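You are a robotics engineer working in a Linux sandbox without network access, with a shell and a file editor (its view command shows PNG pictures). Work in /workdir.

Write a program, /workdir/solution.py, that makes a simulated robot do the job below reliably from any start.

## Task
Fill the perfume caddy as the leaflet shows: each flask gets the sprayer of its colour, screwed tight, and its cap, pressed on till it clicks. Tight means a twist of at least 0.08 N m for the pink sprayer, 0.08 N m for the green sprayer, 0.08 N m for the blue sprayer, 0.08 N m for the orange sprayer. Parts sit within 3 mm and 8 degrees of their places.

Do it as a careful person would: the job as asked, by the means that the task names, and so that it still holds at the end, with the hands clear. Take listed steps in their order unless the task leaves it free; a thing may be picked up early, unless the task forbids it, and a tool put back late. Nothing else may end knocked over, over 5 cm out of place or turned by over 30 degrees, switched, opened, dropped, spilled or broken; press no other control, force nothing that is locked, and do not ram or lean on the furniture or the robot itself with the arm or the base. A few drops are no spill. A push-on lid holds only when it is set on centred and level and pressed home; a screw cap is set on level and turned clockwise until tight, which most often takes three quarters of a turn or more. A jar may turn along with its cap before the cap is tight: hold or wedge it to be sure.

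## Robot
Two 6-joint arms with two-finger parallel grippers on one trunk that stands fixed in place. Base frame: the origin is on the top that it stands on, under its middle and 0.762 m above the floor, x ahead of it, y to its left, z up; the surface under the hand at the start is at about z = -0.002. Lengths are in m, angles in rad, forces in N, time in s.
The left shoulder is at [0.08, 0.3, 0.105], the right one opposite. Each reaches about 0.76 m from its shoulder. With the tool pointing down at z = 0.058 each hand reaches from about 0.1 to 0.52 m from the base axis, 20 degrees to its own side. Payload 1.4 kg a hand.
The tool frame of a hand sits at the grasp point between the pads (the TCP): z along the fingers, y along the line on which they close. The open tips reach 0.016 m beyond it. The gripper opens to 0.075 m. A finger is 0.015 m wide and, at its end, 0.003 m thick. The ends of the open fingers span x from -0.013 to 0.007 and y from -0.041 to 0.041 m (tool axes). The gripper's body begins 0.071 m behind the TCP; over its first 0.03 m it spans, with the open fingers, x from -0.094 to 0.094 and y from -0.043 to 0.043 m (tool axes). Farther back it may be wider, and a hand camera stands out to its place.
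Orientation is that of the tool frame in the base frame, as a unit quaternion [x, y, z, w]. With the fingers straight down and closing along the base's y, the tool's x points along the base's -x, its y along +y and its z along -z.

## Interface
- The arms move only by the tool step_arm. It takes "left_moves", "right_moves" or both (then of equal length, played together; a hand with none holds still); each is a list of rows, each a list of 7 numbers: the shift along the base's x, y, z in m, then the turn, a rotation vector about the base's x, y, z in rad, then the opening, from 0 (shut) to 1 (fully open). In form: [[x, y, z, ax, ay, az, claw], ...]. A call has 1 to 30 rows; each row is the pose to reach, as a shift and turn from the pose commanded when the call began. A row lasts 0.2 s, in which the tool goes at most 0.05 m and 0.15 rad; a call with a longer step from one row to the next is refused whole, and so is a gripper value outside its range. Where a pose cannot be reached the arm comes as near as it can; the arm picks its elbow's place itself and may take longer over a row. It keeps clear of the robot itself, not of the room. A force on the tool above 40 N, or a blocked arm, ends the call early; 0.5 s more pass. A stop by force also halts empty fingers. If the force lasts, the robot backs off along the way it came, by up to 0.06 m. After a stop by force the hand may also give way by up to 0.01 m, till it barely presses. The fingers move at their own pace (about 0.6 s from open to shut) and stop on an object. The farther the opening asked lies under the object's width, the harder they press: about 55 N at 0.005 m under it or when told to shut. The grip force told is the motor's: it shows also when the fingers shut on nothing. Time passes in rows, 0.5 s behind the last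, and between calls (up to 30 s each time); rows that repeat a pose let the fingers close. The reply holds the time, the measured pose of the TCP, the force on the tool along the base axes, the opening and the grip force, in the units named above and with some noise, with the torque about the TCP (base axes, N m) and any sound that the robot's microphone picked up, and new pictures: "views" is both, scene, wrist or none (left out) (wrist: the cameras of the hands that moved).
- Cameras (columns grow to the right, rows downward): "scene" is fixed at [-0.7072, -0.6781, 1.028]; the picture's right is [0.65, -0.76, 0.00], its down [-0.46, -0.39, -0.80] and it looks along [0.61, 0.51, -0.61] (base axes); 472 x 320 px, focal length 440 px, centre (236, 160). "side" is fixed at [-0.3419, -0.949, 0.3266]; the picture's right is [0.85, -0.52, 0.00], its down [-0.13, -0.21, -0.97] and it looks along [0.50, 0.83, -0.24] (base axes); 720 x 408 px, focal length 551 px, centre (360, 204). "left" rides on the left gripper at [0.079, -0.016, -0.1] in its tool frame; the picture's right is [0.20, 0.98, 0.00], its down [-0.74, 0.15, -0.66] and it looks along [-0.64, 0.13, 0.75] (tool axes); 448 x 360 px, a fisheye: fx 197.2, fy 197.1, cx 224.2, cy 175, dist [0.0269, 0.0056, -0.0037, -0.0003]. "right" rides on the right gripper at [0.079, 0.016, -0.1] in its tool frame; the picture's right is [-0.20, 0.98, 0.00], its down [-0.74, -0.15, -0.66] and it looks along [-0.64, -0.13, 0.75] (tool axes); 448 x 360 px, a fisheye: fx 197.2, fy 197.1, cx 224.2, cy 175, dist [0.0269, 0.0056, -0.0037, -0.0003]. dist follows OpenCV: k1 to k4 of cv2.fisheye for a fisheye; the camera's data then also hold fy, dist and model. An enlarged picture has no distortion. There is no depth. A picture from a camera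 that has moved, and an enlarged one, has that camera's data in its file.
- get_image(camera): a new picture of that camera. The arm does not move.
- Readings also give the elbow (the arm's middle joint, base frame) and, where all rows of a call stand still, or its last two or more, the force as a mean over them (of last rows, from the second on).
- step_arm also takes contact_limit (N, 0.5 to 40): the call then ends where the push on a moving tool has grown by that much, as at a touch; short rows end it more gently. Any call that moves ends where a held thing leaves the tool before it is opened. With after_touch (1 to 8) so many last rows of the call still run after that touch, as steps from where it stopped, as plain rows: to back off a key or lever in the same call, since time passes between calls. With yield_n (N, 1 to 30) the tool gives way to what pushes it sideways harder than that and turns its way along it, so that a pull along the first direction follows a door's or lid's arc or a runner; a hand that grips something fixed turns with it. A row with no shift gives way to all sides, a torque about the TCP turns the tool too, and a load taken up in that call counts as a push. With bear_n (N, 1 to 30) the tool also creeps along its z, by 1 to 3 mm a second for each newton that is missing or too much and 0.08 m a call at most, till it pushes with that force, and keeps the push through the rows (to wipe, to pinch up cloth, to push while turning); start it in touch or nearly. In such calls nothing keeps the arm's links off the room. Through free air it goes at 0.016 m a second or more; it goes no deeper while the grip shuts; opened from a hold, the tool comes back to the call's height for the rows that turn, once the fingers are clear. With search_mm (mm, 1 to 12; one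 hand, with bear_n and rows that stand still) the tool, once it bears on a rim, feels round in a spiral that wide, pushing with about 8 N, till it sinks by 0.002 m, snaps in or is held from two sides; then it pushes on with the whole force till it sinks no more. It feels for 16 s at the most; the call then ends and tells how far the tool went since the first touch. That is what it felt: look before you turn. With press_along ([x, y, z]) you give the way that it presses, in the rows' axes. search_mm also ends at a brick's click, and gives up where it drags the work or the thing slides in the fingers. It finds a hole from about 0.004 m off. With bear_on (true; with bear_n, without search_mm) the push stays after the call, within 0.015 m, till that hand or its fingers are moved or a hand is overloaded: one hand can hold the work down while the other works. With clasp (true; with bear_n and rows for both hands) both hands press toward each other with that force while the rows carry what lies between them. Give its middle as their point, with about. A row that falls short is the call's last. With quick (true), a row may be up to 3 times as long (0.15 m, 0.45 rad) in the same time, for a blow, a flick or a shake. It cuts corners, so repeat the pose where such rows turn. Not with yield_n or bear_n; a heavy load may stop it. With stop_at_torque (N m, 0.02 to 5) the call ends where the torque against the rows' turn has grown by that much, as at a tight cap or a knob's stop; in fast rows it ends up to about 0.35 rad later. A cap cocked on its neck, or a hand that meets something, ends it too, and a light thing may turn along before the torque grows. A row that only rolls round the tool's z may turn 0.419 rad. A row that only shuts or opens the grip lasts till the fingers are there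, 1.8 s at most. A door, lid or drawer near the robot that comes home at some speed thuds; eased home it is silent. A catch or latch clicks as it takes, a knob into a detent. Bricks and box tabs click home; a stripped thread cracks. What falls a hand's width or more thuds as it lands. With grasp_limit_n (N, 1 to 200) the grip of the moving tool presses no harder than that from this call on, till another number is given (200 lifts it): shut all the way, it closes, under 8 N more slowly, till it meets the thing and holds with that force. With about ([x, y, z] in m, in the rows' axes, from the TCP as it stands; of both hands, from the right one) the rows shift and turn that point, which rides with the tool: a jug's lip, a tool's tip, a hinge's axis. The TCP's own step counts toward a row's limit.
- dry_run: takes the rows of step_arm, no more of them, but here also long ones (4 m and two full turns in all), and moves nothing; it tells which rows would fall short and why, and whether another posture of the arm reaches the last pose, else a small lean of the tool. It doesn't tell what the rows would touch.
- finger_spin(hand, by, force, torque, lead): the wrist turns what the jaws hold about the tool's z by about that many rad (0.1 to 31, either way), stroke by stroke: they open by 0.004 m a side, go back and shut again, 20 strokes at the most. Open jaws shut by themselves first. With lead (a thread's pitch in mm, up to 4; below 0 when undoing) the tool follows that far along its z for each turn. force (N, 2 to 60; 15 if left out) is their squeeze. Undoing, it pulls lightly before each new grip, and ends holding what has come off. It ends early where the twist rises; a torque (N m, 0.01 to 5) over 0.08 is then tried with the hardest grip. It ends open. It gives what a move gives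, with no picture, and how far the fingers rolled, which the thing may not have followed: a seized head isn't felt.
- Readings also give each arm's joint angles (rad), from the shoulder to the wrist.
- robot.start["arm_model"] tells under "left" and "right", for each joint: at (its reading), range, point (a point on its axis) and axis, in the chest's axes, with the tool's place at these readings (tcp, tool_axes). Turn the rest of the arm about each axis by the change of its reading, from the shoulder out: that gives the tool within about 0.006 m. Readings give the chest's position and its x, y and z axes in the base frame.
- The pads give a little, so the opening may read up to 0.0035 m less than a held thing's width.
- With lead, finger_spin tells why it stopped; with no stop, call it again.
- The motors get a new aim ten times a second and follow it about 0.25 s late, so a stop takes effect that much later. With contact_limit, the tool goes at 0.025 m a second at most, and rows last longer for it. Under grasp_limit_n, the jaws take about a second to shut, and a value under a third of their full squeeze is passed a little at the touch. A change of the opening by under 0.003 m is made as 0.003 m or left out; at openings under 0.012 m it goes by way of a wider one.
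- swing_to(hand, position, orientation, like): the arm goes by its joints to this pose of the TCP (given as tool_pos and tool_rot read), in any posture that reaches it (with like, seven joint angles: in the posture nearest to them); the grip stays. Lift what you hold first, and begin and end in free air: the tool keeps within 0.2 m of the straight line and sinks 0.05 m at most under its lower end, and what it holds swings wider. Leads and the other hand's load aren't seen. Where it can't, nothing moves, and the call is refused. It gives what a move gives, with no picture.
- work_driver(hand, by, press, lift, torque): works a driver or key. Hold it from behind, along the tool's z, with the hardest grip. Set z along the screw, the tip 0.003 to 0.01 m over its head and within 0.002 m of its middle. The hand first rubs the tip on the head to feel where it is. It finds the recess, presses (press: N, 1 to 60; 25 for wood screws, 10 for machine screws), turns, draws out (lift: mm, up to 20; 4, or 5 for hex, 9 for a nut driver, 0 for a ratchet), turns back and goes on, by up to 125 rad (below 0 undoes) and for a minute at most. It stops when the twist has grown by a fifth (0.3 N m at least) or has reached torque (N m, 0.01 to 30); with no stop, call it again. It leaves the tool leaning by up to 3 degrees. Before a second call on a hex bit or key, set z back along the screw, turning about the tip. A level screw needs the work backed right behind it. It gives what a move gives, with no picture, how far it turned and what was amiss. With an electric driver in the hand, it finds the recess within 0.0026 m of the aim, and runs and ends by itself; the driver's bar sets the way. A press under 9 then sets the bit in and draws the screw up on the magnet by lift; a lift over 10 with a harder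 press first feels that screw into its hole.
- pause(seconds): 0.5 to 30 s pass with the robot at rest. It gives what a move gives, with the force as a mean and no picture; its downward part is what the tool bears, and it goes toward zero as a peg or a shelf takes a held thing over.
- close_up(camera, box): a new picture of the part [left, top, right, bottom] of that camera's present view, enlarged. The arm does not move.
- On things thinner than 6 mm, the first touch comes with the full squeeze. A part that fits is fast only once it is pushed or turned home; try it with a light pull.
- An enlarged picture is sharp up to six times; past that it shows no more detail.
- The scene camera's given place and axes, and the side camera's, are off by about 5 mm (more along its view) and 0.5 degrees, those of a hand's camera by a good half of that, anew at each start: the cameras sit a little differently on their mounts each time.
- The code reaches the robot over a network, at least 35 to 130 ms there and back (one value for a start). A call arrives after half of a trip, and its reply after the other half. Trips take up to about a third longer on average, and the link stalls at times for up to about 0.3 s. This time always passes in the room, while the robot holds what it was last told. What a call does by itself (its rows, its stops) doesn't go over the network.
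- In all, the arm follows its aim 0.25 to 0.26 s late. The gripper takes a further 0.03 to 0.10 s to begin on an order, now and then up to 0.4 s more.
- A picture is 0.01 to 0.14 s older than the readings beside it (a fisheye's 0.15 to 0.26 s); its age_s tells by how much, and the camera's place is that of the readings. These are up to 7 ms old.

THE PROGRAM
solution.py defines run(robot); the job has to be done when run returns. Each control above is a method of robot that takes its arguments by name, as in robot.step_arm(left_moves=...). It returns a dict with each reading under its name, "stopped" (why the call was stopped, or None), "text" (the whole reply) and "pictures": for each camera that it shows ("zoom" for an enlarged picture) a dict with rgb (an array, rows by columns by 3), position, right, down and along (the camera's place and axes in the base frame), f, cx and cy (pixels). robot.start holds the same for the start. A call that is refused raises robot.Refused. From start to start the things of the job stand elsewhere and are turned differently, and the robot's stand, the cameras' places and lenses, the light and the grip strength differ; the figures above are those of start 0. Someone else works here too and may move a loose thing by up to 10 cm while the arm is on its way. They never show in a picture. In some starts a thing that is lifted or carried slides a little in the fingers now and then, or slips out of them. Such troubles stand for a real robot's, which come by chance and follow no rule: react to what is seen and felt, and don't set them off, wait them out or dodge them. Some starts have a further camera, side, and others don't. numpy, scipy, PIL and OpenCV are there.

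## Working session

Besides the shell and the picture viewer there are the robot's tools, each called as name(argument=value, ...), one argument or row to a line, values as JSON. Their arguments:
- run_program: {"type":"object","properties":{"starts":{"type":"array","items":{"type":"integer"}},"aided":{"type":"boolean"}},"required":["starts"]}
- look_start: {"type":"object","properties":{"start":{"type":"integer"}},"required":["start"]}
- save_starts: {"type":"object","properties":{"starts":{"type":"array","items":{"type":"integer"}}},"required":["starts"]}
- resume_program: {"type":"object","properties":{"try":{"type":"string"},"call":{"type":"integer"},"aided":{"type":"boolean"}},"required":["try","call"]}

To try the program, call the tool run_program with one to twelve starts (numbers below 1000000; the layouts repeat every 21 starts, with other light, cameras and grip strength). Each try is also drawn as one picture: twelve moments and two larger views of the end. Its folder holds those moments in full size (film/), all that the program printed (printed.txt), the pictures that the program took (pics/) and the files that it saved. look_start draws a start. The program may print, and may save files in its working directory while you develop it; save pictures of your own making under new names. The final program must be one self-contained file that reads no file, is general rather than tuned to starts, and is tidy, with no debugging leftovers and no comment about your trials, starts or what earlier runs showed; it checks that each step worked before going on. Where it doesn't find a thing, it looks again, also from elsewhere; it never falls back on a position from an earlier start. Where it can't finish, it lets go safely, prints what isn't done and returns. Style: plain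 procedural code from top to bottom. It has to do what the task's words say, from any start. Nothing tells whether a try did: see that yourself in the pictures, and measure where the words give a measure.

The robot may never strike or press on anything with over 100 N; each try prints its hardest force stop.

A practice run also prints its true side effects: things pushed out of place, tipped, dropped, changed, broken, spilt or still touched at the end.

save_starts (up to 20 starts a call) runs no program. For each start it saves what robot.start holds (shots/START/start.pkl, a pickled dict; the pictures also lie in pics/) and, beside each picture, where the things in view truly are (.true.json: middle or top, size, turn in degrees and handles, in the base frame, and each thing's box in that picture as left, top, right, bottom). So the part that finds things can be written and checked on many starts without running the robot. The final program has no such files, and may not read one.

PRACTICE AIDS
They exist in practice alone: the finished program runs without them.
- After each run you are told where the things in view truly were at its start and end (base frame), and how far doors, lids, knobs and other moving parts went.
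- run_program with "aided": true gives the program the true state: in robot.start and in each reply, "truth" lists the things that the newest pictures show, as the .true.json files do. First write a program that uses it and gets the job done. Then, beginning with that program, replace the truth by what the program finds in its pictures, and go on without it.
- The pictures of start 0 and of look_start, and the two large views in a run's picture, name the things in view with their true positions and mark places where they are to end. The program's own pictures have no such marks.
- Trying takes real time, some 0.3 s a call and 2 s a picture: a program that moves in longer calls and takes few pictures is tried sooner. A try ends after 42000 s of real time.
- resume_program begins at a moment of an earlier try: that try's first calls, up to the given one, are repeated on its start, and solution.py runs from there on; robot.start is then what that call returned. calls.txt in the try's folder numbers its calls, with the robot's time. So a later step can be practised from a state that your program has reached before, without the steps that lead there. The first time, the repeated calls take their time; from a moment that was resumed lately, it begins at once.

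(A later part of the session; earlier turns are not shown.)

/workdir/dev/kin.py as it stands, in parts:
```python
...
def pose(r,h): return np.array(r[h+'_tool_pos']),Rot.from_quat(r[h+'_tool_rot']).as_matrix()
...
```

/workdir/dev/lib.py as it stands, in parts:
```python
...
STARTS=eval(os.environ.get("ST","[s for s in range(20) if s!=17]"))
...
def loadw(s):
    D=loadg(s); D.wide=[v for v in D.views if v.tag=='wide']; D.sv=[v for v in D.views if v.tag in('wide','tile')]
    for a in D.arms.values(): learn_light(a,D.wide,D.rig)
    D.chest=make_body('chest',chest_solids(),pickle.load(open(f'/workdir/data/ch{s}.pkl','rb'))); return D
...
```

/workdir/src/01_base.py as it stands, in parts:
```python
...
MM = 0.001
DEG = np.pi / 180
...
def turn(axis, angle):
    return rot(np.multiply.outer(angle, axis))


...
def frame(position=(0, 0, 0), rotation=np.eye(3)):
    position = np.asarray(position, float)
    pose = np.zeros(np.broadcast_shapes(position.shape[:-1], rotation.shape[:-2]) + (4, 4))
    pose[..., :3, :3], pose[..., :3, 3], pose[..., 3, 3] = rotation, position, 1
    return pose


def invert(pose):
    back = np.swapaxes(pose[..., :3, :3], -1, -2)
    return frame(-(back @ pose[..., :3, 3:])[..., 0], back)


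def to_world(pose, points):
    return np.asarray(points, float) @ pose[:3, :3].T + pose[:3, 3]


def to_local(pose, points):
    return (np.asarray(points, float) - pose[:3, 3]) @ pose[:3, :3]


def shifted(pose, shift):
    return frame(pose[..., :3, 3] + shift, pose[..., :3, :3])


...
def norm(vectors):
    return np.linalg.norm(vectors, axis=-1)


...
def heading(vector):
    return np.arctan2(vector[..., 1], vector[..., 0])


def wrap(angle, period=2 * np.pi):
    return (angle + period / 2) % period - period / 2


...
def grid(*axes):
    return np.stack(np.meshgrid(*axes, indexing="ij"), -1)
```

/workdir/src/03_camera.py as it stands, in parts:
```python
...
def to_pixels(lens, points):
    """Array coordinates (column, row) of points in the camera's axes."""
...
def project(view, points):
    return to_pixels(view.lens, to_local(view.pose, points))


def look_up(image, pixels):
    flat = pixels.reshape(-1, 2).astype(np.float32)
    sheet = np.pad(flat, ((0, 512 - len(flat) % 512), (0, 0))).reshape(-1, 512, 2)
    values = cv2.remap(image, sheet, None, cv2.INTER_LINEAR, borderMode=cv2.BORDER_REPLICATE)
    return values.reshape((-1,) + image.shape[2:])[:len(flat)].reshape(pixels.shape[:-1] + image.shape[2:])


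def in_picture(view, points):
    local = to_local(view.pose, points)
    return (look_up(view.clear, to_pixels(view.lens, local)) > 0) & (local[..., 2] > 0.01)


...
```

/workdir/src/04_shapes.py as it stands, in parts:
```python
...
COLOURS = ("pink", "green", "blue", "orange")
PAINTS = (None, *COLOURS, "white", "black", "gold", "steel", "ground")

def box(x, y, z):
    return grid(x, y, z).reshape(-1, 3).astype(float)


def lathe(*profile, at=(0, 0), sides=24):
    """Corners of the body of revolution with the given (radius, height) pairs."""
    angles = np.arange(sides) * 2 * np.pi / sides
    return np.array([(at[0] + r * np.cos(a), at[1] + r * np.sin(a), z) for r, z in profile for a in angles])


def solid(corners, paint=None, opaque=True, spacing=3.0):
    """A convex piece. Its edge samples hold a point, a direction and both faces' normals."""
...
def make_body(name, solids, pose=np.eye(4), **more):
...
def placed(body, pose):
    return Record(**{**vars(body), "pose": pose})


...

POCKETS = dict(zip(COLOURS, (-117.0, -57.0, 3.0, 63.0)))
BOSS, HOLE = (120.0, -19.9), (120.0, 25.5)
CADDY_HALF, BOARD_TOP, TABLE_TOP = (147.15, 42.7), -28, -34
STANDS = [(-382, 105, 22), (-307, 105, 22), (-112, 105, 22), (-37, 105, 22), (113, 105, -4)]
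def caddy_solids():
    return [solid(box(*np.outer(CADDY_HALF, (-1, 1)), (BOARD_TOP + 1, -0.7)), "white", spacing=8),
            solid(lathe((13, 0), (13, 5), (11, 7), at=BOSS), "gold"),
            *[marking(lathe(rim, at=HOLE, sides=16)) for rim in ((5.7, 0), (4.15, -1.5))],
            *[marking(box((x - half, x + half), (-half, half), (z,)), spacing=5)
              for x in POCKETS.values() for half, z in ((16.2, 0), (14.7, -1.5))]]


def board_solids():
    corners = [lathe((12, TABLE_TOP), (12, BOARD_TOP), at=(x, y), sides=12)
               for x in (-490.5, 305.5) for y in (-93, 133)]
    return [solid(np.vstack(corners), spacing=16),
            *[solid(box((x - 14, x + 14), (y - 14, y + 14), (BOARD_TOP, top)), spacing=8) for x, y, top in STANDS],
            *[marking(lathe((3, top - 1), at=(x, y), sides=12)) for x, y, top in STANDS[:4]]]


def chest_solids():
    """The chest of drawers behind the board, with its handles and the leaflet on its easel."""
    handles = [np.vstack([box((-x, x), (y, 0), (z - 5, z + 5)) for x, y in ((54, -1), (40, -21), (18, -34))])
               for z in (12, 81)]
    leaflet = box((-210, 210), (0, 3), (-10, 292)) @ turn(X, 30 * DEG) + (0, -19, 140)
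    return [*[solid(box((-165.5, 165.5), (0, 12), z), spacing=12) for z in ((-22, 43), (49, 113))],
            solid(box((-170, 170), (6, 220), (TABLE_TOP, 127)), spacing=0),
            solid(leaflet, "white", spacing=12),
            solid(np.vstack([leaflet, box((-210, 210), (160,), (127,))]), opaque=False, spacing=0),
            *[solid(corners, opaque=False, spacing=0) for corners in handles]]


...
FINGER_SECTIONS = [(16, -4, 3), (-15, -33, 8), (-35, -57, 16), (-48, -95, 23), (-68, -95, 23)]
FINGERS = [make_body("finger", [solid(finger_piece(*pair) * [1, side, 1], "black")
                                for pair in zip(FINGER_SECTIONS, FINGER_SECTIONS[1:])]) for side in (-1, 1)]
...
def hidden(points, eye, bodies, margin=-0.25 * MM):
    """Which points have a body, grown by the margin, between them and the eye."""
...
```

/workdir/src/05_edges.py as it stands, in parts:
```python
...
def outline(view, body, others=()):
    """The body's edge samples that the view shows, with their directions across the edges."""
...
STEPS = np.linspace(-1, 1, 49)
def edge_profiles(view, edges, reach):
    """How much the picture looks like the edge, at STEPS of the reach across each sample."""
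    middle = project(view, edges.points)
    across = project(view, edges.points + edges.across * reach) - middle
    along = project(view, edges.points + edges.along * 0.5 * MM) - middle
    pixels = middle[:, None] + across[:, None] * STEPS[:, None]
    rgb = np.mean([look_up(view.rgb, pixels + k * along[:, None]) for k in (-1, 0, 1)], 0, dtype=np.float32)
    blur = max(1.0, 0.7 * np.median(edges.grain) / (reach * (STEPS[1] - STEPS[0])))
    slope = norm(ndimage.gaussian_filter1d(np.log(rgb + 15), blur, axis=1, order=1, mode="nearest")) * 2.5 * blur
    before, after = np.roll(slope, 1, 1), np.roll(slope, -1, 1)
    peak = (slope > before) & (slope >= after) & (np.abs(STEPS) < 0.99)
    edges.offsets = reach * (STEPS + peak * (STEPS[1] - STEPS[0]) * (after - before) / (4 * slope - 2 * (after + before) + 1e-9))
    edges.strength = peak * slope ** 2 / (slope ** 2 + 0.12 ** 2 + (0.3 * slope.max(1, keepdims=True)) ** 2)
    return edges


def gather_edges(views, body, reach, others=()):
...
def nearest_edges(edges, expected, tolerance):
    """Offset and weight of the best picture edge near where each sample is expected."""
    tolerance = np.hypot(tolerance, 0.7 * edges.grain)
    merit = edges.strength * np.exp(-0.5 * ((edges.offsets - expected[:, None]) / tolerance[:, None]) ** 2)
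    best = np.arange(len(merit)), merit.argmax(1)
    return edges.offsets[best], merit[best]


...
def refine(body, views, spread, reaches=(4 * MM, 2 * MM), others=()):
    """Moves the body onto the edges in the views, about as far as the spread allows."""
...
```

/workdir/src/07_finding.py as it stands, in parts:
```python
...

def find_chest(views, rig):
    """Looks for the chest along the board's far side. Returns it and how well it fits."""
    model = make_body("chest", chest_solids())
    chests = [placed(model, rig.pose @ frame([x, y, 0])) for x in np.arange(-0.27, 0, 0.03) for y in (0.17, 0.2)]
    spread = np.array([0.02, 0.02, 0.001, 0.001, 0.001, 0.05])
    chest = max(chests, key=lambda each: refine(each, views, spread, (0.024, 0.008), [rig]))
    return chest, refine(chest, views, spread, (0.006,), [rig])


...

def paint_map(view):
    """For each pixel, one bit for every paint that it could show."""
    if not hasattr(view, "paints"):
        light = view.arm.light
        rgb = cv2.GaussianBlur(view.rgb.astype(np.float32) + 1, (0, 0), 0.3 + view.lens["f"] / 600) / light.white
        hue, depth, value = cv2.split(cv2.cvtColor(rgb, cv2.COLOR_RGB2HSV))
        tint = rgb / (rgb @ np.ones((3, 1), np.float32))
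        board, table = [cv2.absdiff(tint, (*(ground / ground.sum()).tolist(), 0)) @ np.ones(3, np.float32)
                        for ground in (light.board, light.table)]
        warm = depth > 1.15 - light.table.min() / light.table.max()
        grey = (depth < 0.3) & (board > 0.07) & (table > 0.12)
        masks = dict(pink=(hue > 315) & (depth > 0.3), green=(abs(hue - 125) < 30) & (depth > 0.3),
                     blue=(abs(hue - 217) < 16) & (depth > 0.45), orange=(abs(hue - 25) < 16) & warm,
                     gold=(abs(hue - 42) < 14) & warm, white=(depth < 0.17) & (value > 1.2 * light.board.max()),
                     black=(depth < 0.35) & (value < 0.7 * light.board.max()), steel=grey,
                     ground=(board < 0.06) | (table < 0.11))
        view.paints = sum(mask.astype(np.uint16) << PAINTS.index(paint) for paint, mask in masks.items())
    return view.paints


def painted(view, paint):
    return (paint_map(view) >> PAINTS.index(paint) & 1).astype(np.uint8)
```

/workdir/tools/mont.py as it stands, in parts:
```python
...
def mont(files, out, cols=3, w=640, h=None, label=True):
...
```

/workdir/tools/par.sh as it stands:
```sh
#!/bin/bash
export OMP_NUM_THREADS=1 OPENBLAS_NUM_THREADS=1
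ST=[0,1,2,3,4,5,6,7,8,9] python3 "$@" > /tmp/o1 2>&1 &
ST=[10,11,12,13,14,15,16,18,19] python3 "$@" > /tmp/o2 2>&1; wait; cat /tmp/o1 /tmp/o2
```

View /tmp/m.png

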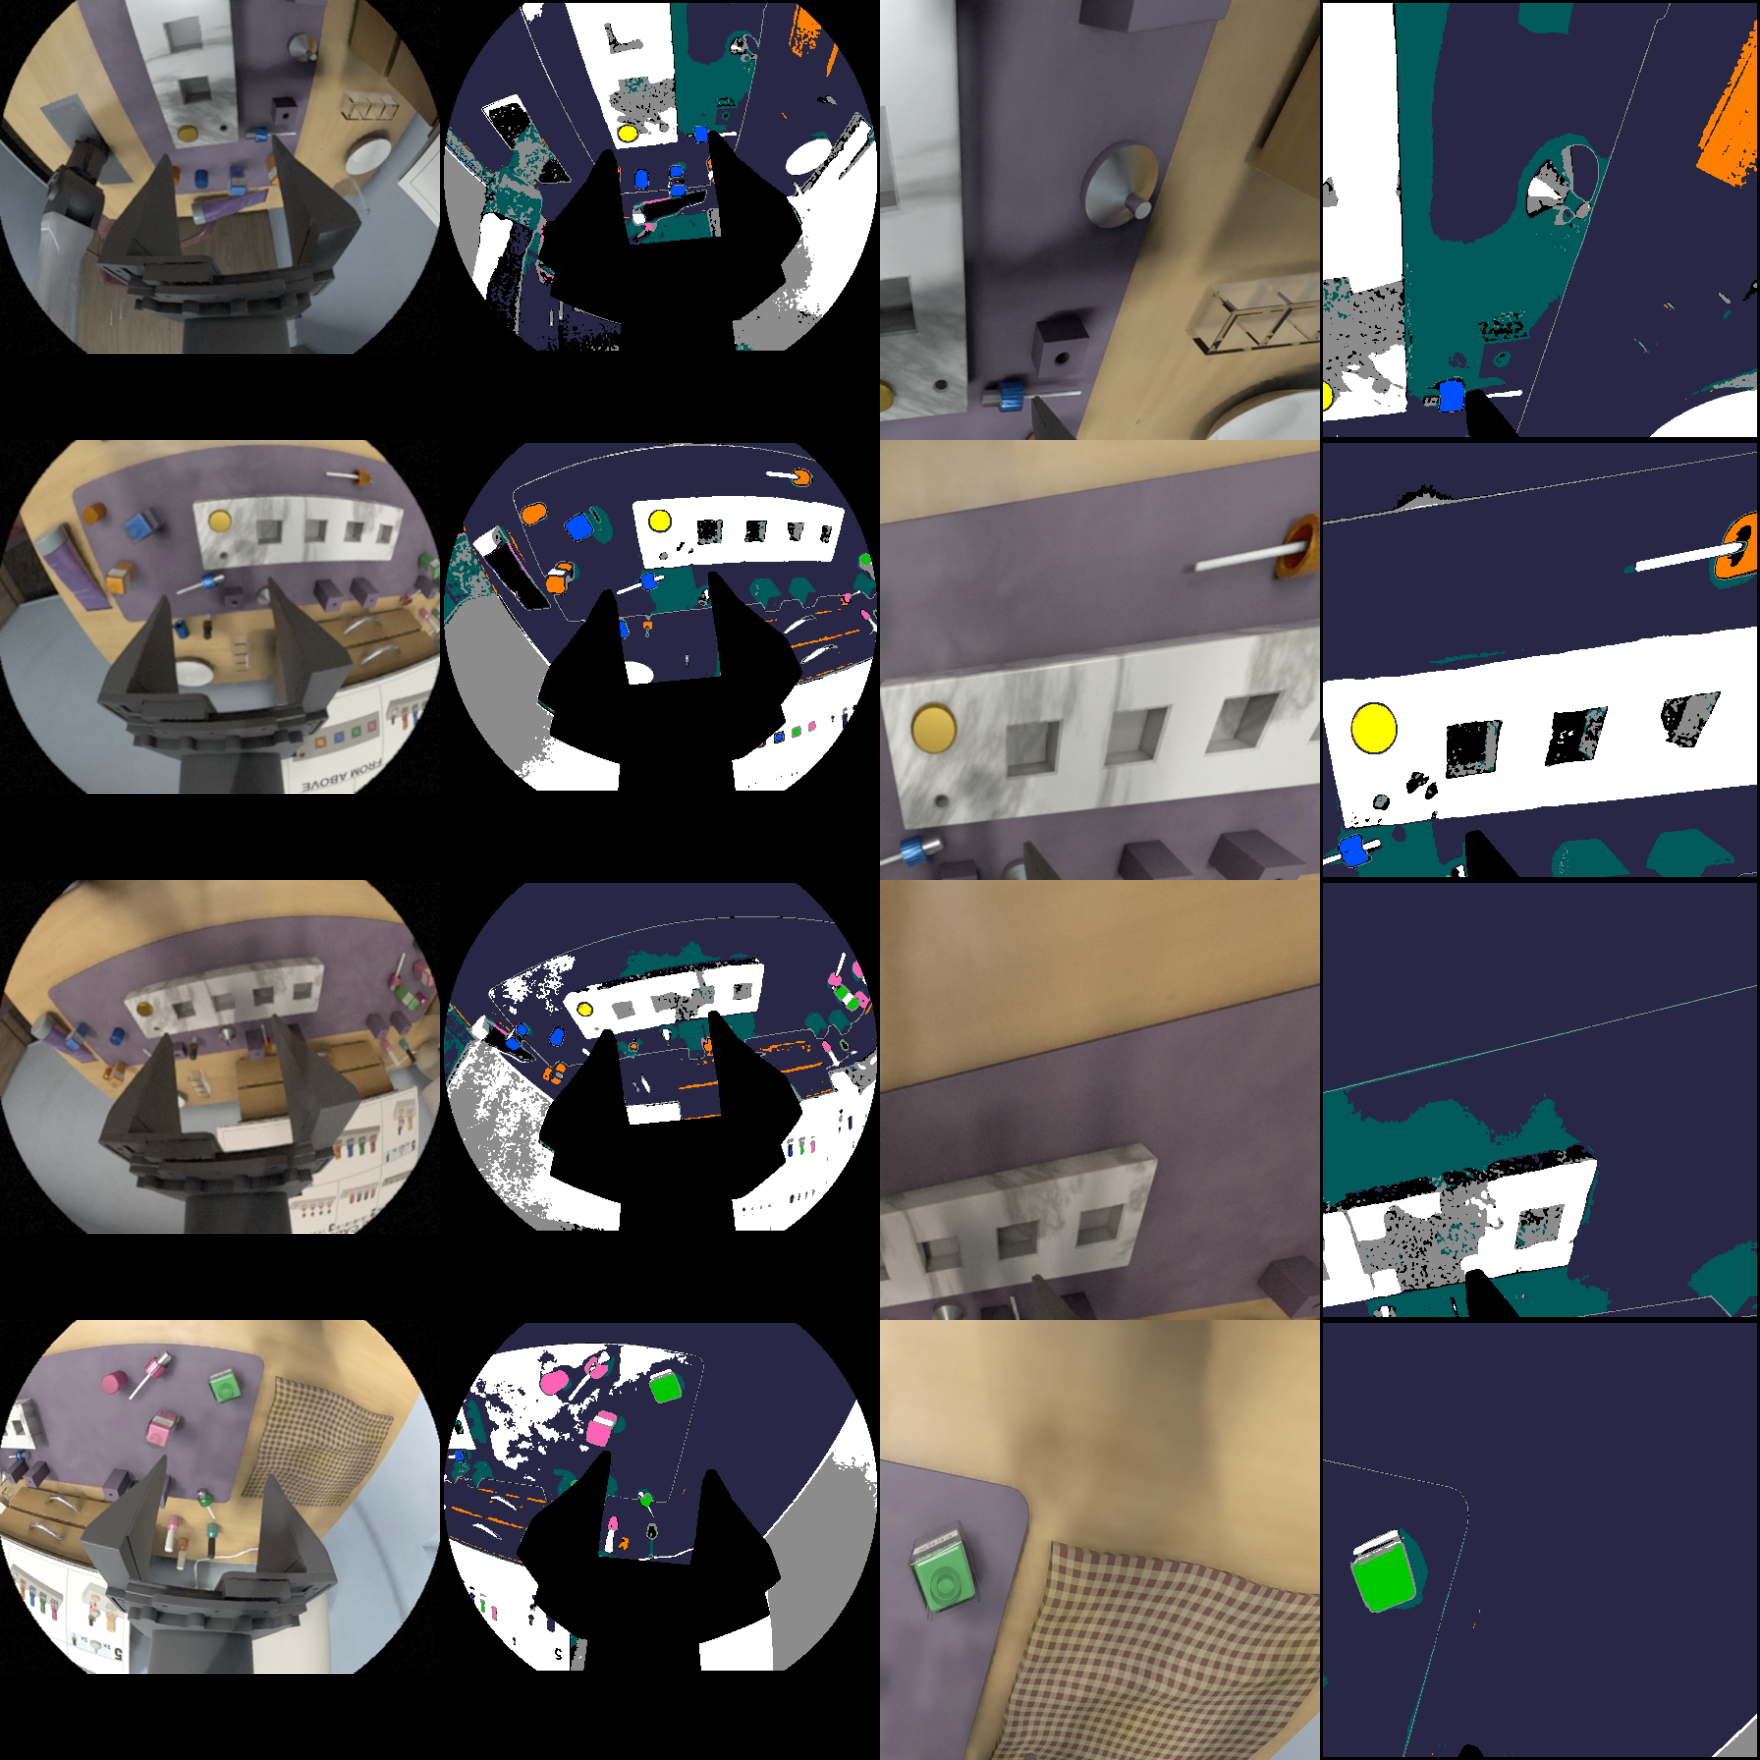

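```bash
cd /workdir && python3 - <<'E'
s=open('src/07_finding.py').read()
a=s.index("def paint_map")
s=s[:a]+'''def paint_map(view):
    """For each pixel, one bit for every paint that it could show."""
    if not hasattr(view, "paints"):
        light, focal = view.arm.light, view.lens["f"]
        rgb = cv2.GaussianBlur(view.rgb.astype(np.float32) + 1, (0, 0), 0.3 + focal / 600) / light.white
        hue, depth, value = cv2.split(cv2.cvtColor(rgb, cv2.COLOR_RGB2HSV))
        tint = rgb / (rgb @ np.ones((3, 1), np.float32))
        board, table = [np.abs(tint - ground / ground.sum()) @ np.ones(3, np.float32) < limit
                        for ground, limit in ((light.board, 0.055), (light.table, 0.11))]
        shade = np.log(value + 0.1)
        detail = cv2.GaussianBlur(np.abs(shade - cv2.GaussianBlur(shade, (0, 0), focal / 100)), (0, 0), focal / 150)
        detail = np.minimum(500 * detail, 255).astype(np.uint8)
        busy = detail > 12 + 1.5 * cv2.medianBlur(detail, int(min(focal / 4, 250)) | 1)
        warm = depth > 1.15 - light.table.min() / light.table.max()
        grey = (depth < 0.3) & ~board & ~table
        masks = dict(pink=(hue > 315) & (depth > 0.3), green=(abs(hue - 125) < 30) & (depth > 0.3),
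                     blue=(abs(hue - 217) < 16) & (depth > 0.45), orange=(abs(hue - 25) < 16) & warm,
                     gold=(abs(hue - 42) < 14) & warm, white=grey & (value > 0.7 * light.board.max()),
                     black=grey & (value < 0.8 * light.board.max()), steel=grey | busy & (depth < 0.5),
                     ground=(board | table) & ~busy)
        view.paints = sum(mask.astype(np.uint16) << PAINTS.index(paint) for paint, mask in masks.items())
    return view.paints


def painted(view, paint):
    return (paint_map(view) >> PAINTS.index(paint) & 1).astype(np.uint8)


def paint_votes(views, points, others=()):
    """For each paint and point, how many views show that paint there; row 0 counts all views."""
    votes = np.zeros((len(PAINTS), len(points)), np.int16)
    for view in views:
        local = to_local(view.pose, points).astype(np.float32)
        ahead = np.flatnonzero(local[:, 2] > 0.02)
        bits = look_up((paint_map(view) | 1) * view.clear, to_pixels(view.lens, local[ahead]).round())
        bits[hidden(points[ahead], view.pose[:3, 3], others, 1 * MM)] = 0
        votes[:, ahead] += (bits >> np.arange(len(PAINTS), dtype=np.uint16)[:, None] & 1).astype(np.int16)
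    return votes


def paint_shares(views, world):
    """Places over the table where the views agree that something stands, with each paint's share."""
    points = to_world(world.rig.pose, box(range(-620, 460, 5), range(-220, 340, 5), range(-26, 60, 5)) * MM)
    votes = paint_votes(views, points)
    points = points[(votes[0] >= 2) & (votes[PAINTS.index("ground")] < 0.35 * votes[0])]
    votes = paint_votes(views, points, [world.rig, world.chest])
    return points[votes[0] >= 2], dict(zip(PAINTS, (votes / (votes[0] + 1.0))[:, votes[0] >= 2]))
'''
open('src/07_finding.py','w').write(s)
E
cat > /tmp/a.py <<'E'
exec(open('/workdir/dev/lib.py').read())
ims=[]
for s in (8,12,7):
    D=loadw(s); t=time.time(); P,S=paint_shares(D.wide,D); print(len(P),time.time()-t)
    L=(to_local(D.rig.pose,P)/MM).round().astype(int); ij=((335-L[:,1])//5,(L[:,0]+620)//5)
    def top(v): im=np.zeros((112,216)); np.maximum.at(im,ij,v); return im
    a=sum(top(S[p])[...,None]**2*c for p,c in dict(orange=(0,128,255),pink=(180,100,255),green=(0,200,0),blue=(255,80,0)).items())
    h=top((L[:,2]+34)/100*(S['ground']<.12)*(S[None]>.7)); 
    for k,im in enumerate([np.clip(a,0,255).astype(np.uint8),cv2.applyColorMap((h*255).astype(np.uint8),cv2.COLORMAP_TURBO),cv2.applyColorMap((top(S['steel']*(L[:,2]<-10))**2*255).astype(np.uint8),cv2.COLORMAP_INFERNO)]):
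        im=cv2.resize(im,None,fx=3,fy=3,interpolation=0)
        for n,p in D.ref.items():
            l=to_local(D.rig.pose,p[:3,3])/MM
            if k==0 or k==2 and 'funnel' in n: cv2.circle(im,(int((l[0]+622)*.6),int((337-l[1])*.6)),16,(255,255,255))
        ims.append(im)
mont(ims,'/tmp/m.png',3,648)
E
python3 /tmp/a.py
```

```text
81948 5.619608163833618
81414 5.7810845375061035
70497 4.9280312061309814
```

View /tmp/m.png

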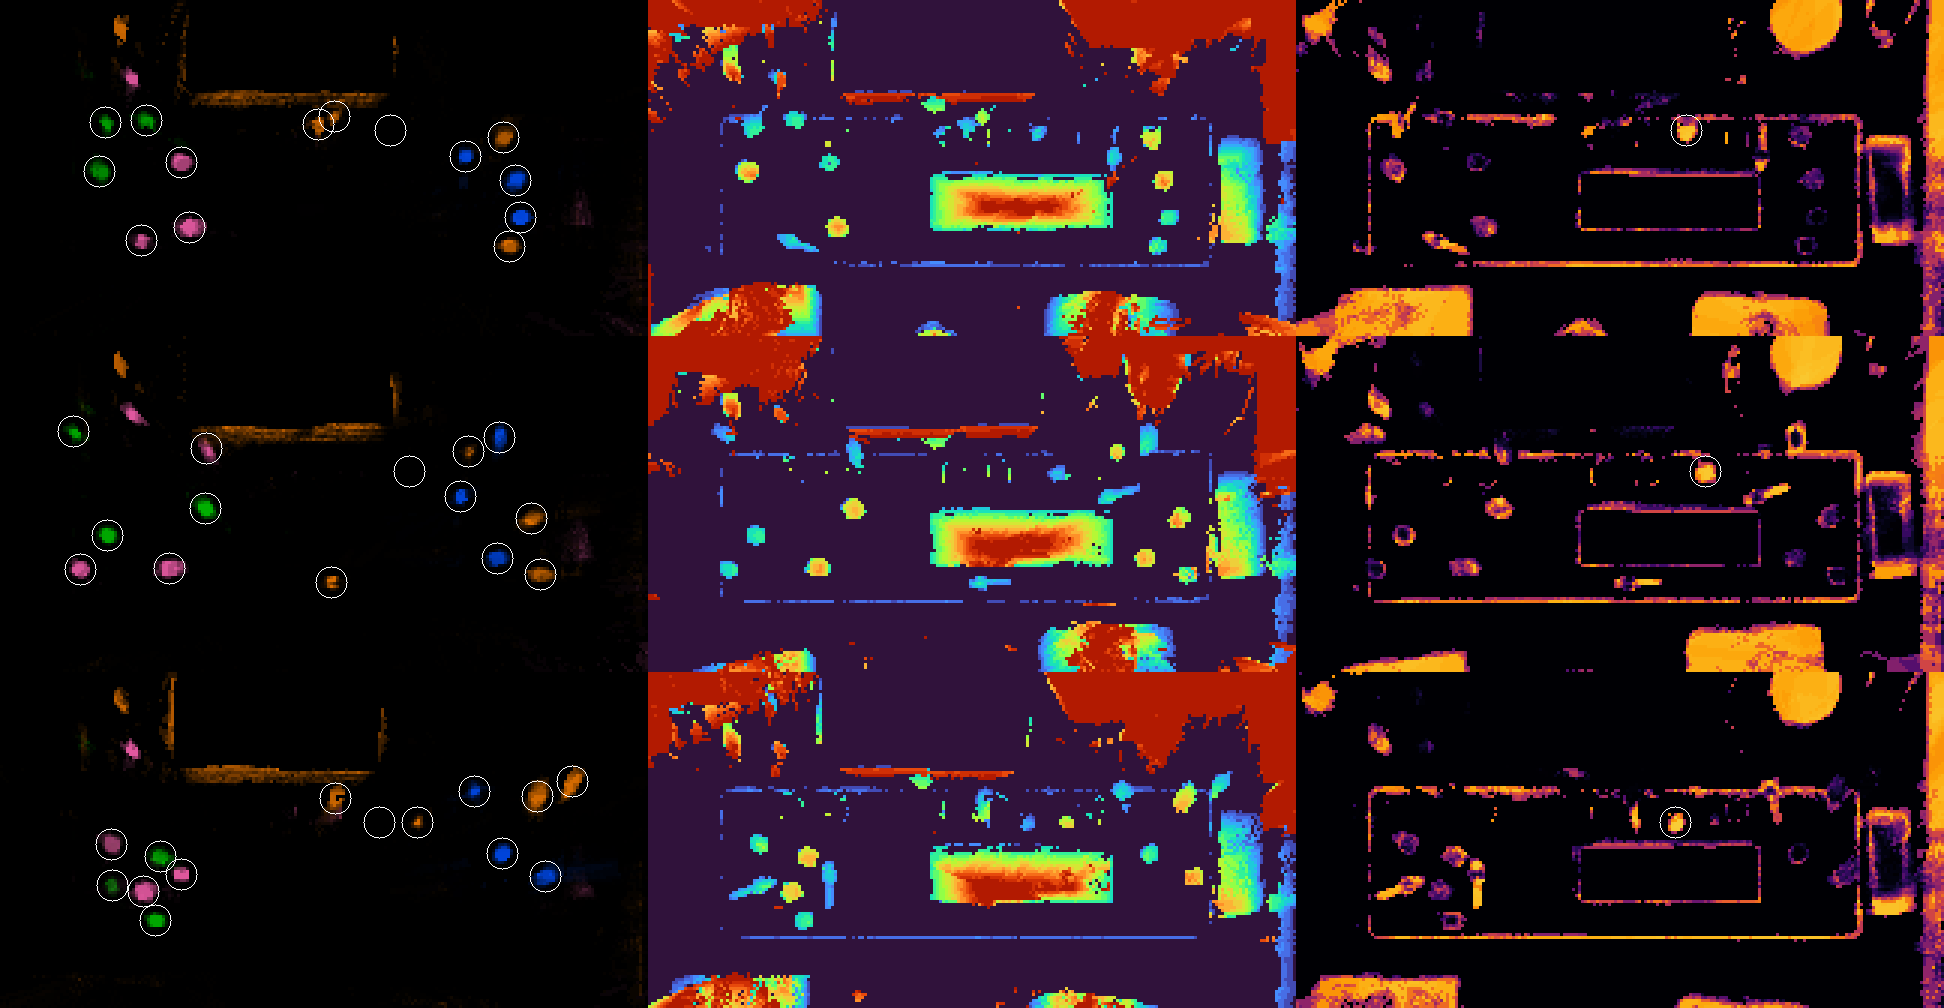

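```bash
cd /workdir && python3 - <<'E'
s=open('src/07_finding.py').read()
a=s.index("def paint_shares")
s=s[:a]+'''def paint_space(views, world):
    """Cells over the table, and for each paint the share of the views that show it there."""
    cells = grid(*[np.arange(low, high, CELL) for low, high in zip(SPACE_LOW, SPACE_HIGH)])
    points = to_world(world.rig.pose, cells.reshape(-1, 3))
    votes = paint_votes(views, points)
    filled = (votes[0] >= 2) & (votes[PAINTS.index("ground")] < 0.4 * votes[0])
    filled[filled] = distance(world.chest, points[filled]) > 4 * MM
    votes[:, ~filled] = 0
    votes[:, filled] = paint_votes(views, points[filled], [world.rig, world.chest])
    votes[PAINTS.index("ground")] = votes[0] - votes[PAINTS.index("ground")]
    return dict(zip(PAINTS, (votes / (votes[0] + np.float32(1))).reshape((-1,) + cells.shape[:3])))


def blobs(share, count):
    """Middles of the strongest blobs in a paint's shares, in the rig's frame."""
    weight = share ** 4
    mass = ndimage.gaussian_filter(weight, 1.2, mode="constant")
    peaks = np.argwhere((mass == ndimage.maximum_filter(mass, 3)) & (mass > 0.03))
    cells, middles = np.argwhere(weight > 0.01), []
    for middle in sorted(peaks, key=lambda peak: -mass[tuple(peak)])[:3 * count]:
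        for _ in range(4):
            middle = np.average(cells, 0, weight[tuple(cells.T)] * np.exp(-(norm(cells - middle) / 3) ** 4))
        if all(norm(middle - other) > 2.5 for other in middles):
            middles.append(middle)
    return [SPACE_LOW + CELL * middle for middle in middles[:count]]


def pointing(axes):
    """Rotations that bring z onto the axes and keep y level."""
    return turn(Z, heading(axes)) @ turn(Y, np.arccos(np.clip(axes[..., 2], -1, 1)))


def likely_poses(part, space, middle):
    """Ways in which the part could stand or lie, with its main piece at the middle."""
    turns = (turn(Z, np.arange(0, 360, 6) * DEG)[:, None] @ turn(Y, np.arange(18, 181, 9) * DEG)).reshape(-1, 3, 3)
    scores = 0
    for piece in part.solids:
        if piece.paint:
            probes = np.linspace(piece.middle, piece.corners[::len(piece.corners) // 8], 5)[1:4].reshape(-1, 3)
            cells = (turns @ (probes - part.core.middle).T + (middle - SPACE_LOW)[:, None]) / CELL
            share = space["steel" if piece.paint == "white" else piece.paint]
            scores += ndimage.map_coordinates(share, cells.swapaxes(0, 1), order=1, mode="nearest").mean(1)
    chosen = list(turn(Z, np.arange(0, 90, 30 if part.kind == "flask" else 90) * DEG))
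    if part.kind in ("flask", "cap", "funnel"):
        scores -= np.abs(turns[:, 2, 2])
    for _ in range(4):
        chosen.append(turns[scores.argmax()])
        scores = scores - 9 * (turns[:, :, 2] @ chosen[-1][:, 2] > np.cos(25 * DEG))
    return frame(middle, np.array(chosen)) @ frame(-part.core.middle)


def best_views(views, point, others, count):
    """The sharpest views of a point, each from another place."""
    chosen = []
    for view in sorted(views, key=lambda each: norm(each.pose[:3, 3] - point) / each.lens["f"]):
        eye = view.pose[:3, 3]
        if len(chosen) < count and all(norm(eye - other.pose[:3, 3]) > MM for other in chosen) \\
                and in_picture(view, point + box(*[(-9, 9)] * 3) * MM).mean() > 0.7 and not hidden(point[None], eye, others):
            chosen.append(view)
    return chosen


def likeness(part, views, others):
    """How well the views show the part where it is placed, from 0 to 1."""
    total, count = 0.0, 25
    for view in views:
        edges = outline(view, part, others)
        if len(edges.points):
            _, merit = nearest_edges(edge_profiles(view, edges, 3 * MM), 0 * edges.grain, 0.6 * MM)
            inside, outside = [look_up(paint_map(view), project(view, edges.points + gap * edges.across).round())
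                               >> edges.paints & 1 for gap in (-1.4 * MM, 2 * MM)]
            coloured = edges.paints <= len(COLOURS)
            total += (merit * np.where(edges.paints, 0.2 + 0.8 * (inside > outside * coloured), 0.8)).sum()
            count += len(merit)
    return total / count


def fit_part(part, poses, views, others):
    """The part at the best of the poses after refinement, with its likeness."""
    spread, tries = np.repeat([4 * MM, 0.2], 3), [placed(part, pose) for pose in poses]
    for count, reaches, keep in ((5, (6 * MM,), 2), (9, (4 * MM, 2.5 * MM), 1)):
        for each in tries:
            refine(each, views[:count], spread, reaches, others)
            each.likeness = likeness(each, views[:count], others)
        tries = sorted(tries, key=lambda each: -each.likeness)[:keep]
    return tries[0]


def sightings(world, part, views, space, count):
    others, found = [world.rig, world.chest], []
    for middle in blobs(space[part.core.paint], count):
        near = best_views(views, to_world(world.rig.pose, middle), others, 9)
        found.append(fit_part(part, world.rig.pose @ likely_poses(part, space, middle), near, others))
    return found
'''
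s=s.replace('''def find_chest(''','''CELL, SPACE_LOW, SPACE_HIGH = 5 * MM, np.array([-0.62, -0.2, -0.026]), np.array([0.42, 0.3, 0.06])


def find_chest(''')
open('src/07_finding.py','w').write(s)
s=open('src/04_shapes.py').read()
s=s.replace('''POCKETS = dict''','''def make_part(kind, colour=None):
    solids = dict(flask=flask_solids, sprayer=sprayer_solids, cap=cap_solids, funnel=funnel_solids,
                  dropper=dropper_solids)[kind](colour)
    return make_body(f"{colour} {kind}" if colour else kind, solids, None, kind=kind, colour=colour,
                     core=next(piece for piece in solids if piece.paint))


POCKETS = dict''')
s+='''

def distance(body, points):
    """At least how far the points are outside the body; negative inside."""
    local = to_local(body.pose, points)
    return np.min([(local @ piece.planes[:, :3].T + piece.planes[:, 3]).max(-1) for piece in body.solids], 0)
'''
open('src/04_shapes.py','w').write(s)
E
cat >> dev/lib.py <<'E'
def short(n): w=n.split(); return (w[0]+' ' if w[0] in COLOURS else '')+w[-1]
def all_parts(): return [make_part(k,c) for k in('flask','sprayer','cap') for c in COLOURS]+[make_part('funnel'),make_part('dropper')]
def perr(p,ref):
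    a=np.arccos(np.clip(p.pose[:3,2]@ref[:3,2],-1,1))/DEG
    if p.kind=='flask': a=max(a,abs(wrap(heading((invert(ref)@p.pose)[:3,0]),np.pi/2))/DEG)
    return norm(p.pose[:3,3]-ref[:3,3])*1000,a
E
cat > /tmp/a.py <<'E'
exec(open('/workdir/dev/lib.py').read())
for s in STARTS[:2]:
    D=loadw(s); t=time.time(); S=paint_space(D.wide,D); print(s,time.time()-t); ref={short(n):p for n,p in D.ref.items()}
    for p in all_parts():
        t=time.time(); F=sightings(D,p,D.sv,S,6 if p.kind!='funnel' else 12)
        print('  ',p.name,'%.1f'%(time.time()-t),' '.join('%.2f'%f.likeness+('[%.1f,%.0f]'%perr(f,ref[p.name]) if perr(f,ref[p.name])[0]<15 else '') for f in F),flush=True)
E
tools/par.sh /tmp/a.py
```

```text
0 4.193367004394531
   pink flask 2.2 0.25 0.32[9.2,170] 0.19 0.21 0.50[0.8,1]
   green flask 1.6 0.28[5.5,94] 0.19 0.25 0.25[4.7,2]
   blue flask 1.6 0.21 0.29[4.0,91] 0.21 0.26
   orange flask 2.3 0.22[13.1,4] 0.18 0.22 0.23 0.17 0.26[14.6,6]
   pink sprayer 1.2 0.32 0.26 0.59[0.2,0] 0.35 0.27
   green sprayer 0.9 0.30 0.63[0.1,0] 0.32 0.27
   blue sprayer 0.9 0.26 0.28 0.55[0.1,0] 0.30
   orange sprayer 1.4 0.28 0.26 0.58[0.1,0] 0.27 0.16 0.26
   pink cap 1.0 0.59[0.1,1] 0.34 0.41 0.29 0.25
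   green cap 0.7 0.35 0.40 0.39[0.6,0] 0.23
   blue cap 0.8 0.54[0.4,0] 0.33 0.29 0.28
   orange cap 1.2 0.36 0.55[0.1,0] 0.31 0.33 0.23 0.25
   funnel 3.3 0.30 0.37 0.23 0.17 0.19 0.23 0.28 0.22 0.30 0.53[0.2,0] 0.25 0.19
   dropper 1.5 0.30 0.26 0.34 0.20 0.25 0.43[0.4,0]
1 3.6857662200927734
   pink flask 1.9 0.21 0.25 0.24 0.28[8.2,6] 0.32[6.5,7]
   green flask 1.1 0.23 0.25[9.1,3] 0.20
   blue flask 1.6 0.18 0.25[8.5,101] 0.18 0.28[8.7,3]
   orange flask 2.4 0.18 0.26 0.28[6.2,96] 0.22 0.18 0.17
   pink sprayer 1.2 0.56[0.4,1] 0.36 0.38 0.30 0.23
   green sprayer 0.7 0.25 0.27 0.56[0.6,1]
   blue sprayer 1.0 0.26 0.27 0.45[0.3,0] 0.20
   orange sprayer 1.5 0.27 0.37 0.26 0.52[0.8,1] 0.38 0.12
   pink cap 1.0 0.34 0.49[0.4,0] 0.33 0.34 0.24
   green cap 0.6 0.54[0.5,0] 0.30 0.25
   blue cap 0.8 0.57[0.3,0] 0.36 0.24 0.21
   orange cap 1.3 0.50[0.9,2] 0.38 0.35 0.39 0.25 0.20
   funnel 3.2 0.20 0.22 0.25 0.23 0.23 0.19 0.20 0.19 0.28 0.24 0.39 0.12
   dropper 1.4 0.27 0.27 0.45[0.2,0] 0.21 0.33 0.19
10 3.588247776031494
   pink flask 2.3 0.24 0.19 0.28[8.9,6] 0.25[12.4,2] 0.19
   green flask 1.6 0.19 0.24[8.3,1] 0.15 0.21[5.4,2]
   blue flask 1.3 0.20 0.28[7.9,7] 0.21
   orange flask 2.2 0.24 0.29[5.0,3] 0.19 0.22 0.12 0.17
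   pink sprayer 1.2 0.28 0.51[1.4,5] 0.26 0.22 0.30
   green sprayer 0.9 0.29 0.26 0.57[0.1,0] 0.21
   blue sprayer 0.7 0.25 0.27 0.41[1.9,16]
   orange sprayer 1.3 0.33 0.28 0.48[0.4,1] 0.24 0.10 0.15
   pink cap 0.9 0.56[0.4,1] 0.30 0.36 0.24 0.28
   green cap 0.7 0.42[1.2,2] 0.32 0.33 0.19
   blue cap 0.6 0.54[0.5,0] 0.33 0.30
   orange cap 1.1 0.56[0.4,0] 0.38 0.38 0.32 0.16 0.22
   funnel 3.1 0.18 0.19 0.19 0.19 0.34 0.26 0.24 0.41 0.34 0.22 0.23 0.23
   dropper 1.3 0.30 0.31 0.18 0.26 0.32 0.25
11 3.4079248905181885
   pink flask 2.0 0.24 0.30[8.0,3] 0.24 0.16 0.46[0.5,1]
   green flask 1.0 0.22 0.26[10.9,160] 0.20
   blue flask 1.6 0.22 0.24[11.3,4] 0.17 0.24
   orange flask 2.5 0.19 0.24[9.0,100] 0.23 0.24 0.17 0.17
   pink sprayer 1.2 0.39 0.31 0.26 0.65[0.3,0] 0.25
   green sprayer 0.7 0.28 0.27 0.38[0.8,1]
   blue sprayer 1.0 0.24 0.27 0.51[0.3,1] 0.26
   orange sprayer 1.7 0.25 0.27 0.36[1.1,5] 0.31 0.19 0.17
   pink cap 1.0 0.33 0.34 0.51[0.1,0] 0.39 0.27
   green cap 0.6 0.49[0.2,1] 0.31 0.33
   blue cap 0.8 0.44[0.1,0] 0.31 0.28 0.24
   orange cap 1.4 0.51[0.5,1] 0.31 0.37 0.36 0.19 0.19
   funnel 3.4 0.19 0.15 0.20 0.31 0.23 0.26 0.05 0.17 0.38 0.09 0.31 0.06
   dropper 1.5 0.25 0.28 0.20 0.32 0.20 0.18
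```

```bash
cd /workdir && python3 - <<'E'
s=open('src/05_edges.py').read()
s=s.replace('''    blur = max(1.0, 0.7 * np.median(edges.grain) / (reach * (STEPS[1] - STEPS[0])))
''','''    step = reach * (STEPS[1] - STEPS[0])
    blur = max(1.0, 0.7 * np.median(edges.grain) / step)
''')
s=s.replace('''    edges.offsets = reach * (STEPS + peak * (STEPS[1] - STEPS[0]) * (after - before) / (4 * slope - 2 * (after + before) + 1e-9))
''','''    edges.offsets = reach * STEPS + peak * step * (after - before) / (4 * slope - 2 * (after + before) + 1e-9)
''')
s=s.replace('''** 2)
    return edges
''','''** 2)
    if edges.paints.any():
        paint = (look_up(paint_map(view), pixels.round()) >> edges.paints[:, None] & 1).astype(np.float32)
        paint, gap = ndimage.gaussian_filter1d(paint, 0.5 * MM / step, axis=1), round(1.3 * MM / step)
        inside, outside = [paint.take(np.arange(len(STEPS)) + shift, 1, mode="clip") for shift in (-gap, gap)]
        fits = inside * (1 - outside * (edges.paints < PAINTS.index("white"))[:, None])
        edges.strength *= np.where(edges.paints[:, None], 0.2 + 0.8 * fits, 0.8)
    return edges
''')
open('src/05_edges.py','w').write(s)
s=open('src/04_shapes.py').read()
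s=s.replace('"white", "black", "gold", "steel", "ground")','"gold", "white", "black", "steel", "ground")')
s=s.replace('-0.7)), "white", spacing=8)','-0.7)), spacing=8)').replace('at=BOSS), "gold")','at=BOSS))').replace('solid(leaflet, "white", spacing=12)','solid(leaflet, spacing=12)').replace('[1, side, 1], "black")','[1, side, 1])')
s=s.replace('''def chest_solids''','''def ground_under(points):
    """Height of the table, the board or the caddy under points in the rig's frame."""
    on_board = (np.abs(points[..., :2] / MM - BOARD_MIDDLE) < BOARD_HALF).all(-1)
    on_caddy = (np.abs(points[..., :2] / MM) < CADDY_HALF).all(-1)
    return MM * np.select([on_caddy, on_board], [0, BOARD_TOP], TABLE_TOP)


def chest_solids''')
s=s.replace("CADDY_HALF, BOARD_TOP, TABLE_TOP = (147.15, 42.7), -28, -34","CADDY_HALF, BOARD_HALF, BOARD_MIDDLE = (147.15, 42.7), (410, 125), (-92.5, 20)\nBOARD_TOP, TABLE_TOP = -28, -34")
s=s.replace('''    corners = [lathe((12, TABLE_TOP), (12, BOARD_TOP), at=(x, y), sides=12)
               for x in (-490.5, 305.5) for y in (-93, 133)]
''','''    corners = [lathe((12, TABLE_TOP), (12, BOARD_TOP), at=BOARD_MIDDLE + np.subtract(BOARD_HALF, 12) * (x, y), sides=12)
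               for x in (-1, 1) for y in (-1, 1)]
''')
open('src/04_shapes.py','w').write(s)
s=open('src/07_finding.py').read()
s=s.replace("gold=(abs(hue - 42) < 14) & warm","gold=(abs(hue - 40) < 14) & (warm | busy & (depth > 0.5))")
a=s.index("def likely_poses"); b=s.index("def best_views")
s=s[:a]+'''def rested(part, poses):
    """The poses, in the rig's frame, lowered or raised till the part touches the ground."""
    corners = np.einsum("...ij,nj->...ni", poses[..., :3, :3], part.corners) + poses[..., None, :3, 3]
    inner = 0.7 * corners + 0.3 * poses[..., None, :3, 3]
    return shifted(poses, (ground_under(inner) - corners[..., 2]).max(-1)[..., None] * Z)


def filling(part, space, poses):
    """How well the part's pieces fall on cells of their paints."""
    scores = []
    for piece in part.solids:
        if piece.paint and np.ptp(piece.corners, axis=0).min() > MM:
            probes = np.linspace(piece.middle, piece.corners[::len(piece.corners) // 8], 5)[1:4].reshape(-1, 3)
            cells = (poses[..., :3, :3] @ probes.T + poses[..., :3, 3:] - SPACE_LOW[:, None]) / CELL
            share = space["steel" if piece.paint == "white" else piece.paint]
            scores.append(ndimage.map_coordinates(share, np.moveaxis(cells, -2, 0), order=1, mode="nearest").mean(-1))
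    return np.mean(scores, 0)


def likely_poses(part, space, middle):
    """Ways in which the part could stand or lie with its main piece near the middle."""
    tilts = dict(sprayer=np.arange(9, 135, 9), dropper=[75, 90, 105], funnel=[115, 180]).get(part.kind, [90, 180])
    lying = turn(Z, np.arange(0, 360, 6) * DEG)[:, None] @ turn(Y, np.multiply(tilts, DEG))
    upright = turn(Z, np.arange(0, 90, 22.5 if part.kind == "flask" else 90) * DEG)
    poses = frame(middle, np.vstack([upright, *lying])) @ frame(-part.core.middle)
    if part.kind != "sprayer":
        poses = rested(part, shifted(poses[:, None], box(*[np.linspace(-7, 7, 5)] * 2, (0,)) * MM))
        poses = poses[np.arange(len(poses)), filling(part, space, poses).argmax(1)]
    scores, chosen = filling(part, space, poses), list(poses[:len(upright)])
    for _ in range(4):
        scores -= poses[:, :3, 2] @ chosen[-1][:3, 2] > np.cos(25 * DEG)
        chosen.append(poses[scores.argmax()])
    return np.array(chosen)


'''+s[b:]
a=s.index("def likeness"); b=s.index("def fit_part")
s=s[:a]+'''def likeness(part, views, others):
    """How well the views show every paint of the part where it is placed, from 0 to 1."""
    edges = gather_edges(views, part, 3 * MM, others)
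    if edges is None:
        return 0.0
    _, merit = nearest_edges(edges, 0 * edges.grain, 0.6 * MM)
    paints = part.paints[edges.index]
    counts = np.bincount(paints)
    means = (np.bincount(paints, merit) + 1.5) / (counts + 10)
    return np.exp(np.average(np.log(means), weights=np.sqrt(counts)))


'''+s[b:]
open('src/07_finding.py','w').write(s)
E
cat > dev/find1.py <<'E'
exec(open('/workdir/dev/lib.py').read())
for s in STARTS:
    D=loadw(s); t=time.time(); S=paint_space(D.wide,D); ref={short(n):p for n,p in D.ref.items()}; o=[]; good=[]
    for p in all_parts():
        F=sightings(D,p,D.sv,S,dict(funnel=14,dropper=8).get(p.kind,6)); E=[perr(f,ref[p.name]) for f in F]
        tr=max([(f.likeness,*e) for f,e in zip(F,E) if e[0]<15]+[(0,0,0)]); fa=max([f.likeness for f,e in zip(F,E) if e[0]>=15]+[0])
        if tr[0]<fa+.08 or tr[1]>2 or tr[2]>6: o.append('%s %.2f[%.1f,%.0f]/%.2f'%(p.name,*tr,fa))
        else: good.append(tr[0])
    print(s,'%.0fs'%(time.time()-t),'%.2f'%np.mean(good),o,flush=True)
E
tools/par.sh dev/find1.py
```

```text
0 34s 0.53 ['green cap 0.44[2.0,5]/0.39', 'dropper 0.00[0.0,0]/0.28']
1 31s 0.50 ['funnel 0.00[0.0,0]/0.40']
2 32s 0.52 ['pink sprayer 0.45[2.6,1]/0.26', 'dropper 0.00[0.0,0]/0.28']
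3 31s 0.50 []
4 32s 0.48 ['orange cap 0.54[1.5,7]/0.42', 'funnel 0.00[0.0,0]/0.43', 'dropper 0.00[0.0,0]/0.32']
5 33s 0.48 ['orange cap 0.56[1.1,177]/0.38', 'funnel 0.00[0.0,0]/0.41', 'dropper 0.00[0.0,0]/0.32']
6 35s 0.52 ['dropper 0.00[0.0,0]/0.26']
7 34s 0.49 ['funnel 0.00[0.0,0]/0.42', 'dropper 0.00[0.0,0]/0.32']
8 35s 0.51 ['green cap 0.43[1.6,7]/0.35', 'funnel 0.00[0.0,0]/0.37']
9 31s 0.52 ['dropper 0.00[0.0,0]/0.30']
10 30s 0.48 ['blue sprayer 0.40[2.6,20]/0.27', 'funnel 0.00[0.0,0]/0.42', 'dropper 0.00[0.0,0]/0.28']
11 33s 0.48 ['funnel 0.00[0.0,0]/0.42', 'dropper 0.00[0.0,0]/0.29']
12 30s 0.48 ['green sprayer 0.44[2.1,4]/0.26', 'funnel 0.00[0.0,0]/0.39']
13 31s 0.50 ['orange sprayer 0.41[3.9,31]/0.34', 'funnel 0.00[0.0,0]/0.41']
14 32s 0.49 ['pink cap 0.41[1.0,1]/0.35', 'funnel 0.00[0.0,0]/0.43', 'dropper 0.00[0.0,0]/0.30']
15 32s 0.52 ['pink sprayer 0.56[3.0,1]/0.30', 'dropper 0.00[0.0,0]/0.28']
16 33s 0.52 ['orange sprayer 0.50[1.6,7]/0.28', 'dropper 0.00[0.0,0]/0.33']
18 34s 0.50 ['pink sprayer 0.38[2.6,3]/0.29', 'blue sprayer 0.31[5.1,78]/0.24', 'orange cap 0.53[1.9,7]/0.45', 'funnel 0.00[0.0,0]/0.41', 'dropper 0.00[0.0,0]/0.31']
19 33s 0.51 ['blue sprayer 0.32[4.9,99]/0.29', 'blue cap 0.47[2.6,5]/0.35', 'funnel 0.00[0.0,0]/0.38', 'dropper 0.00[0.0,0]/0.30']
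```

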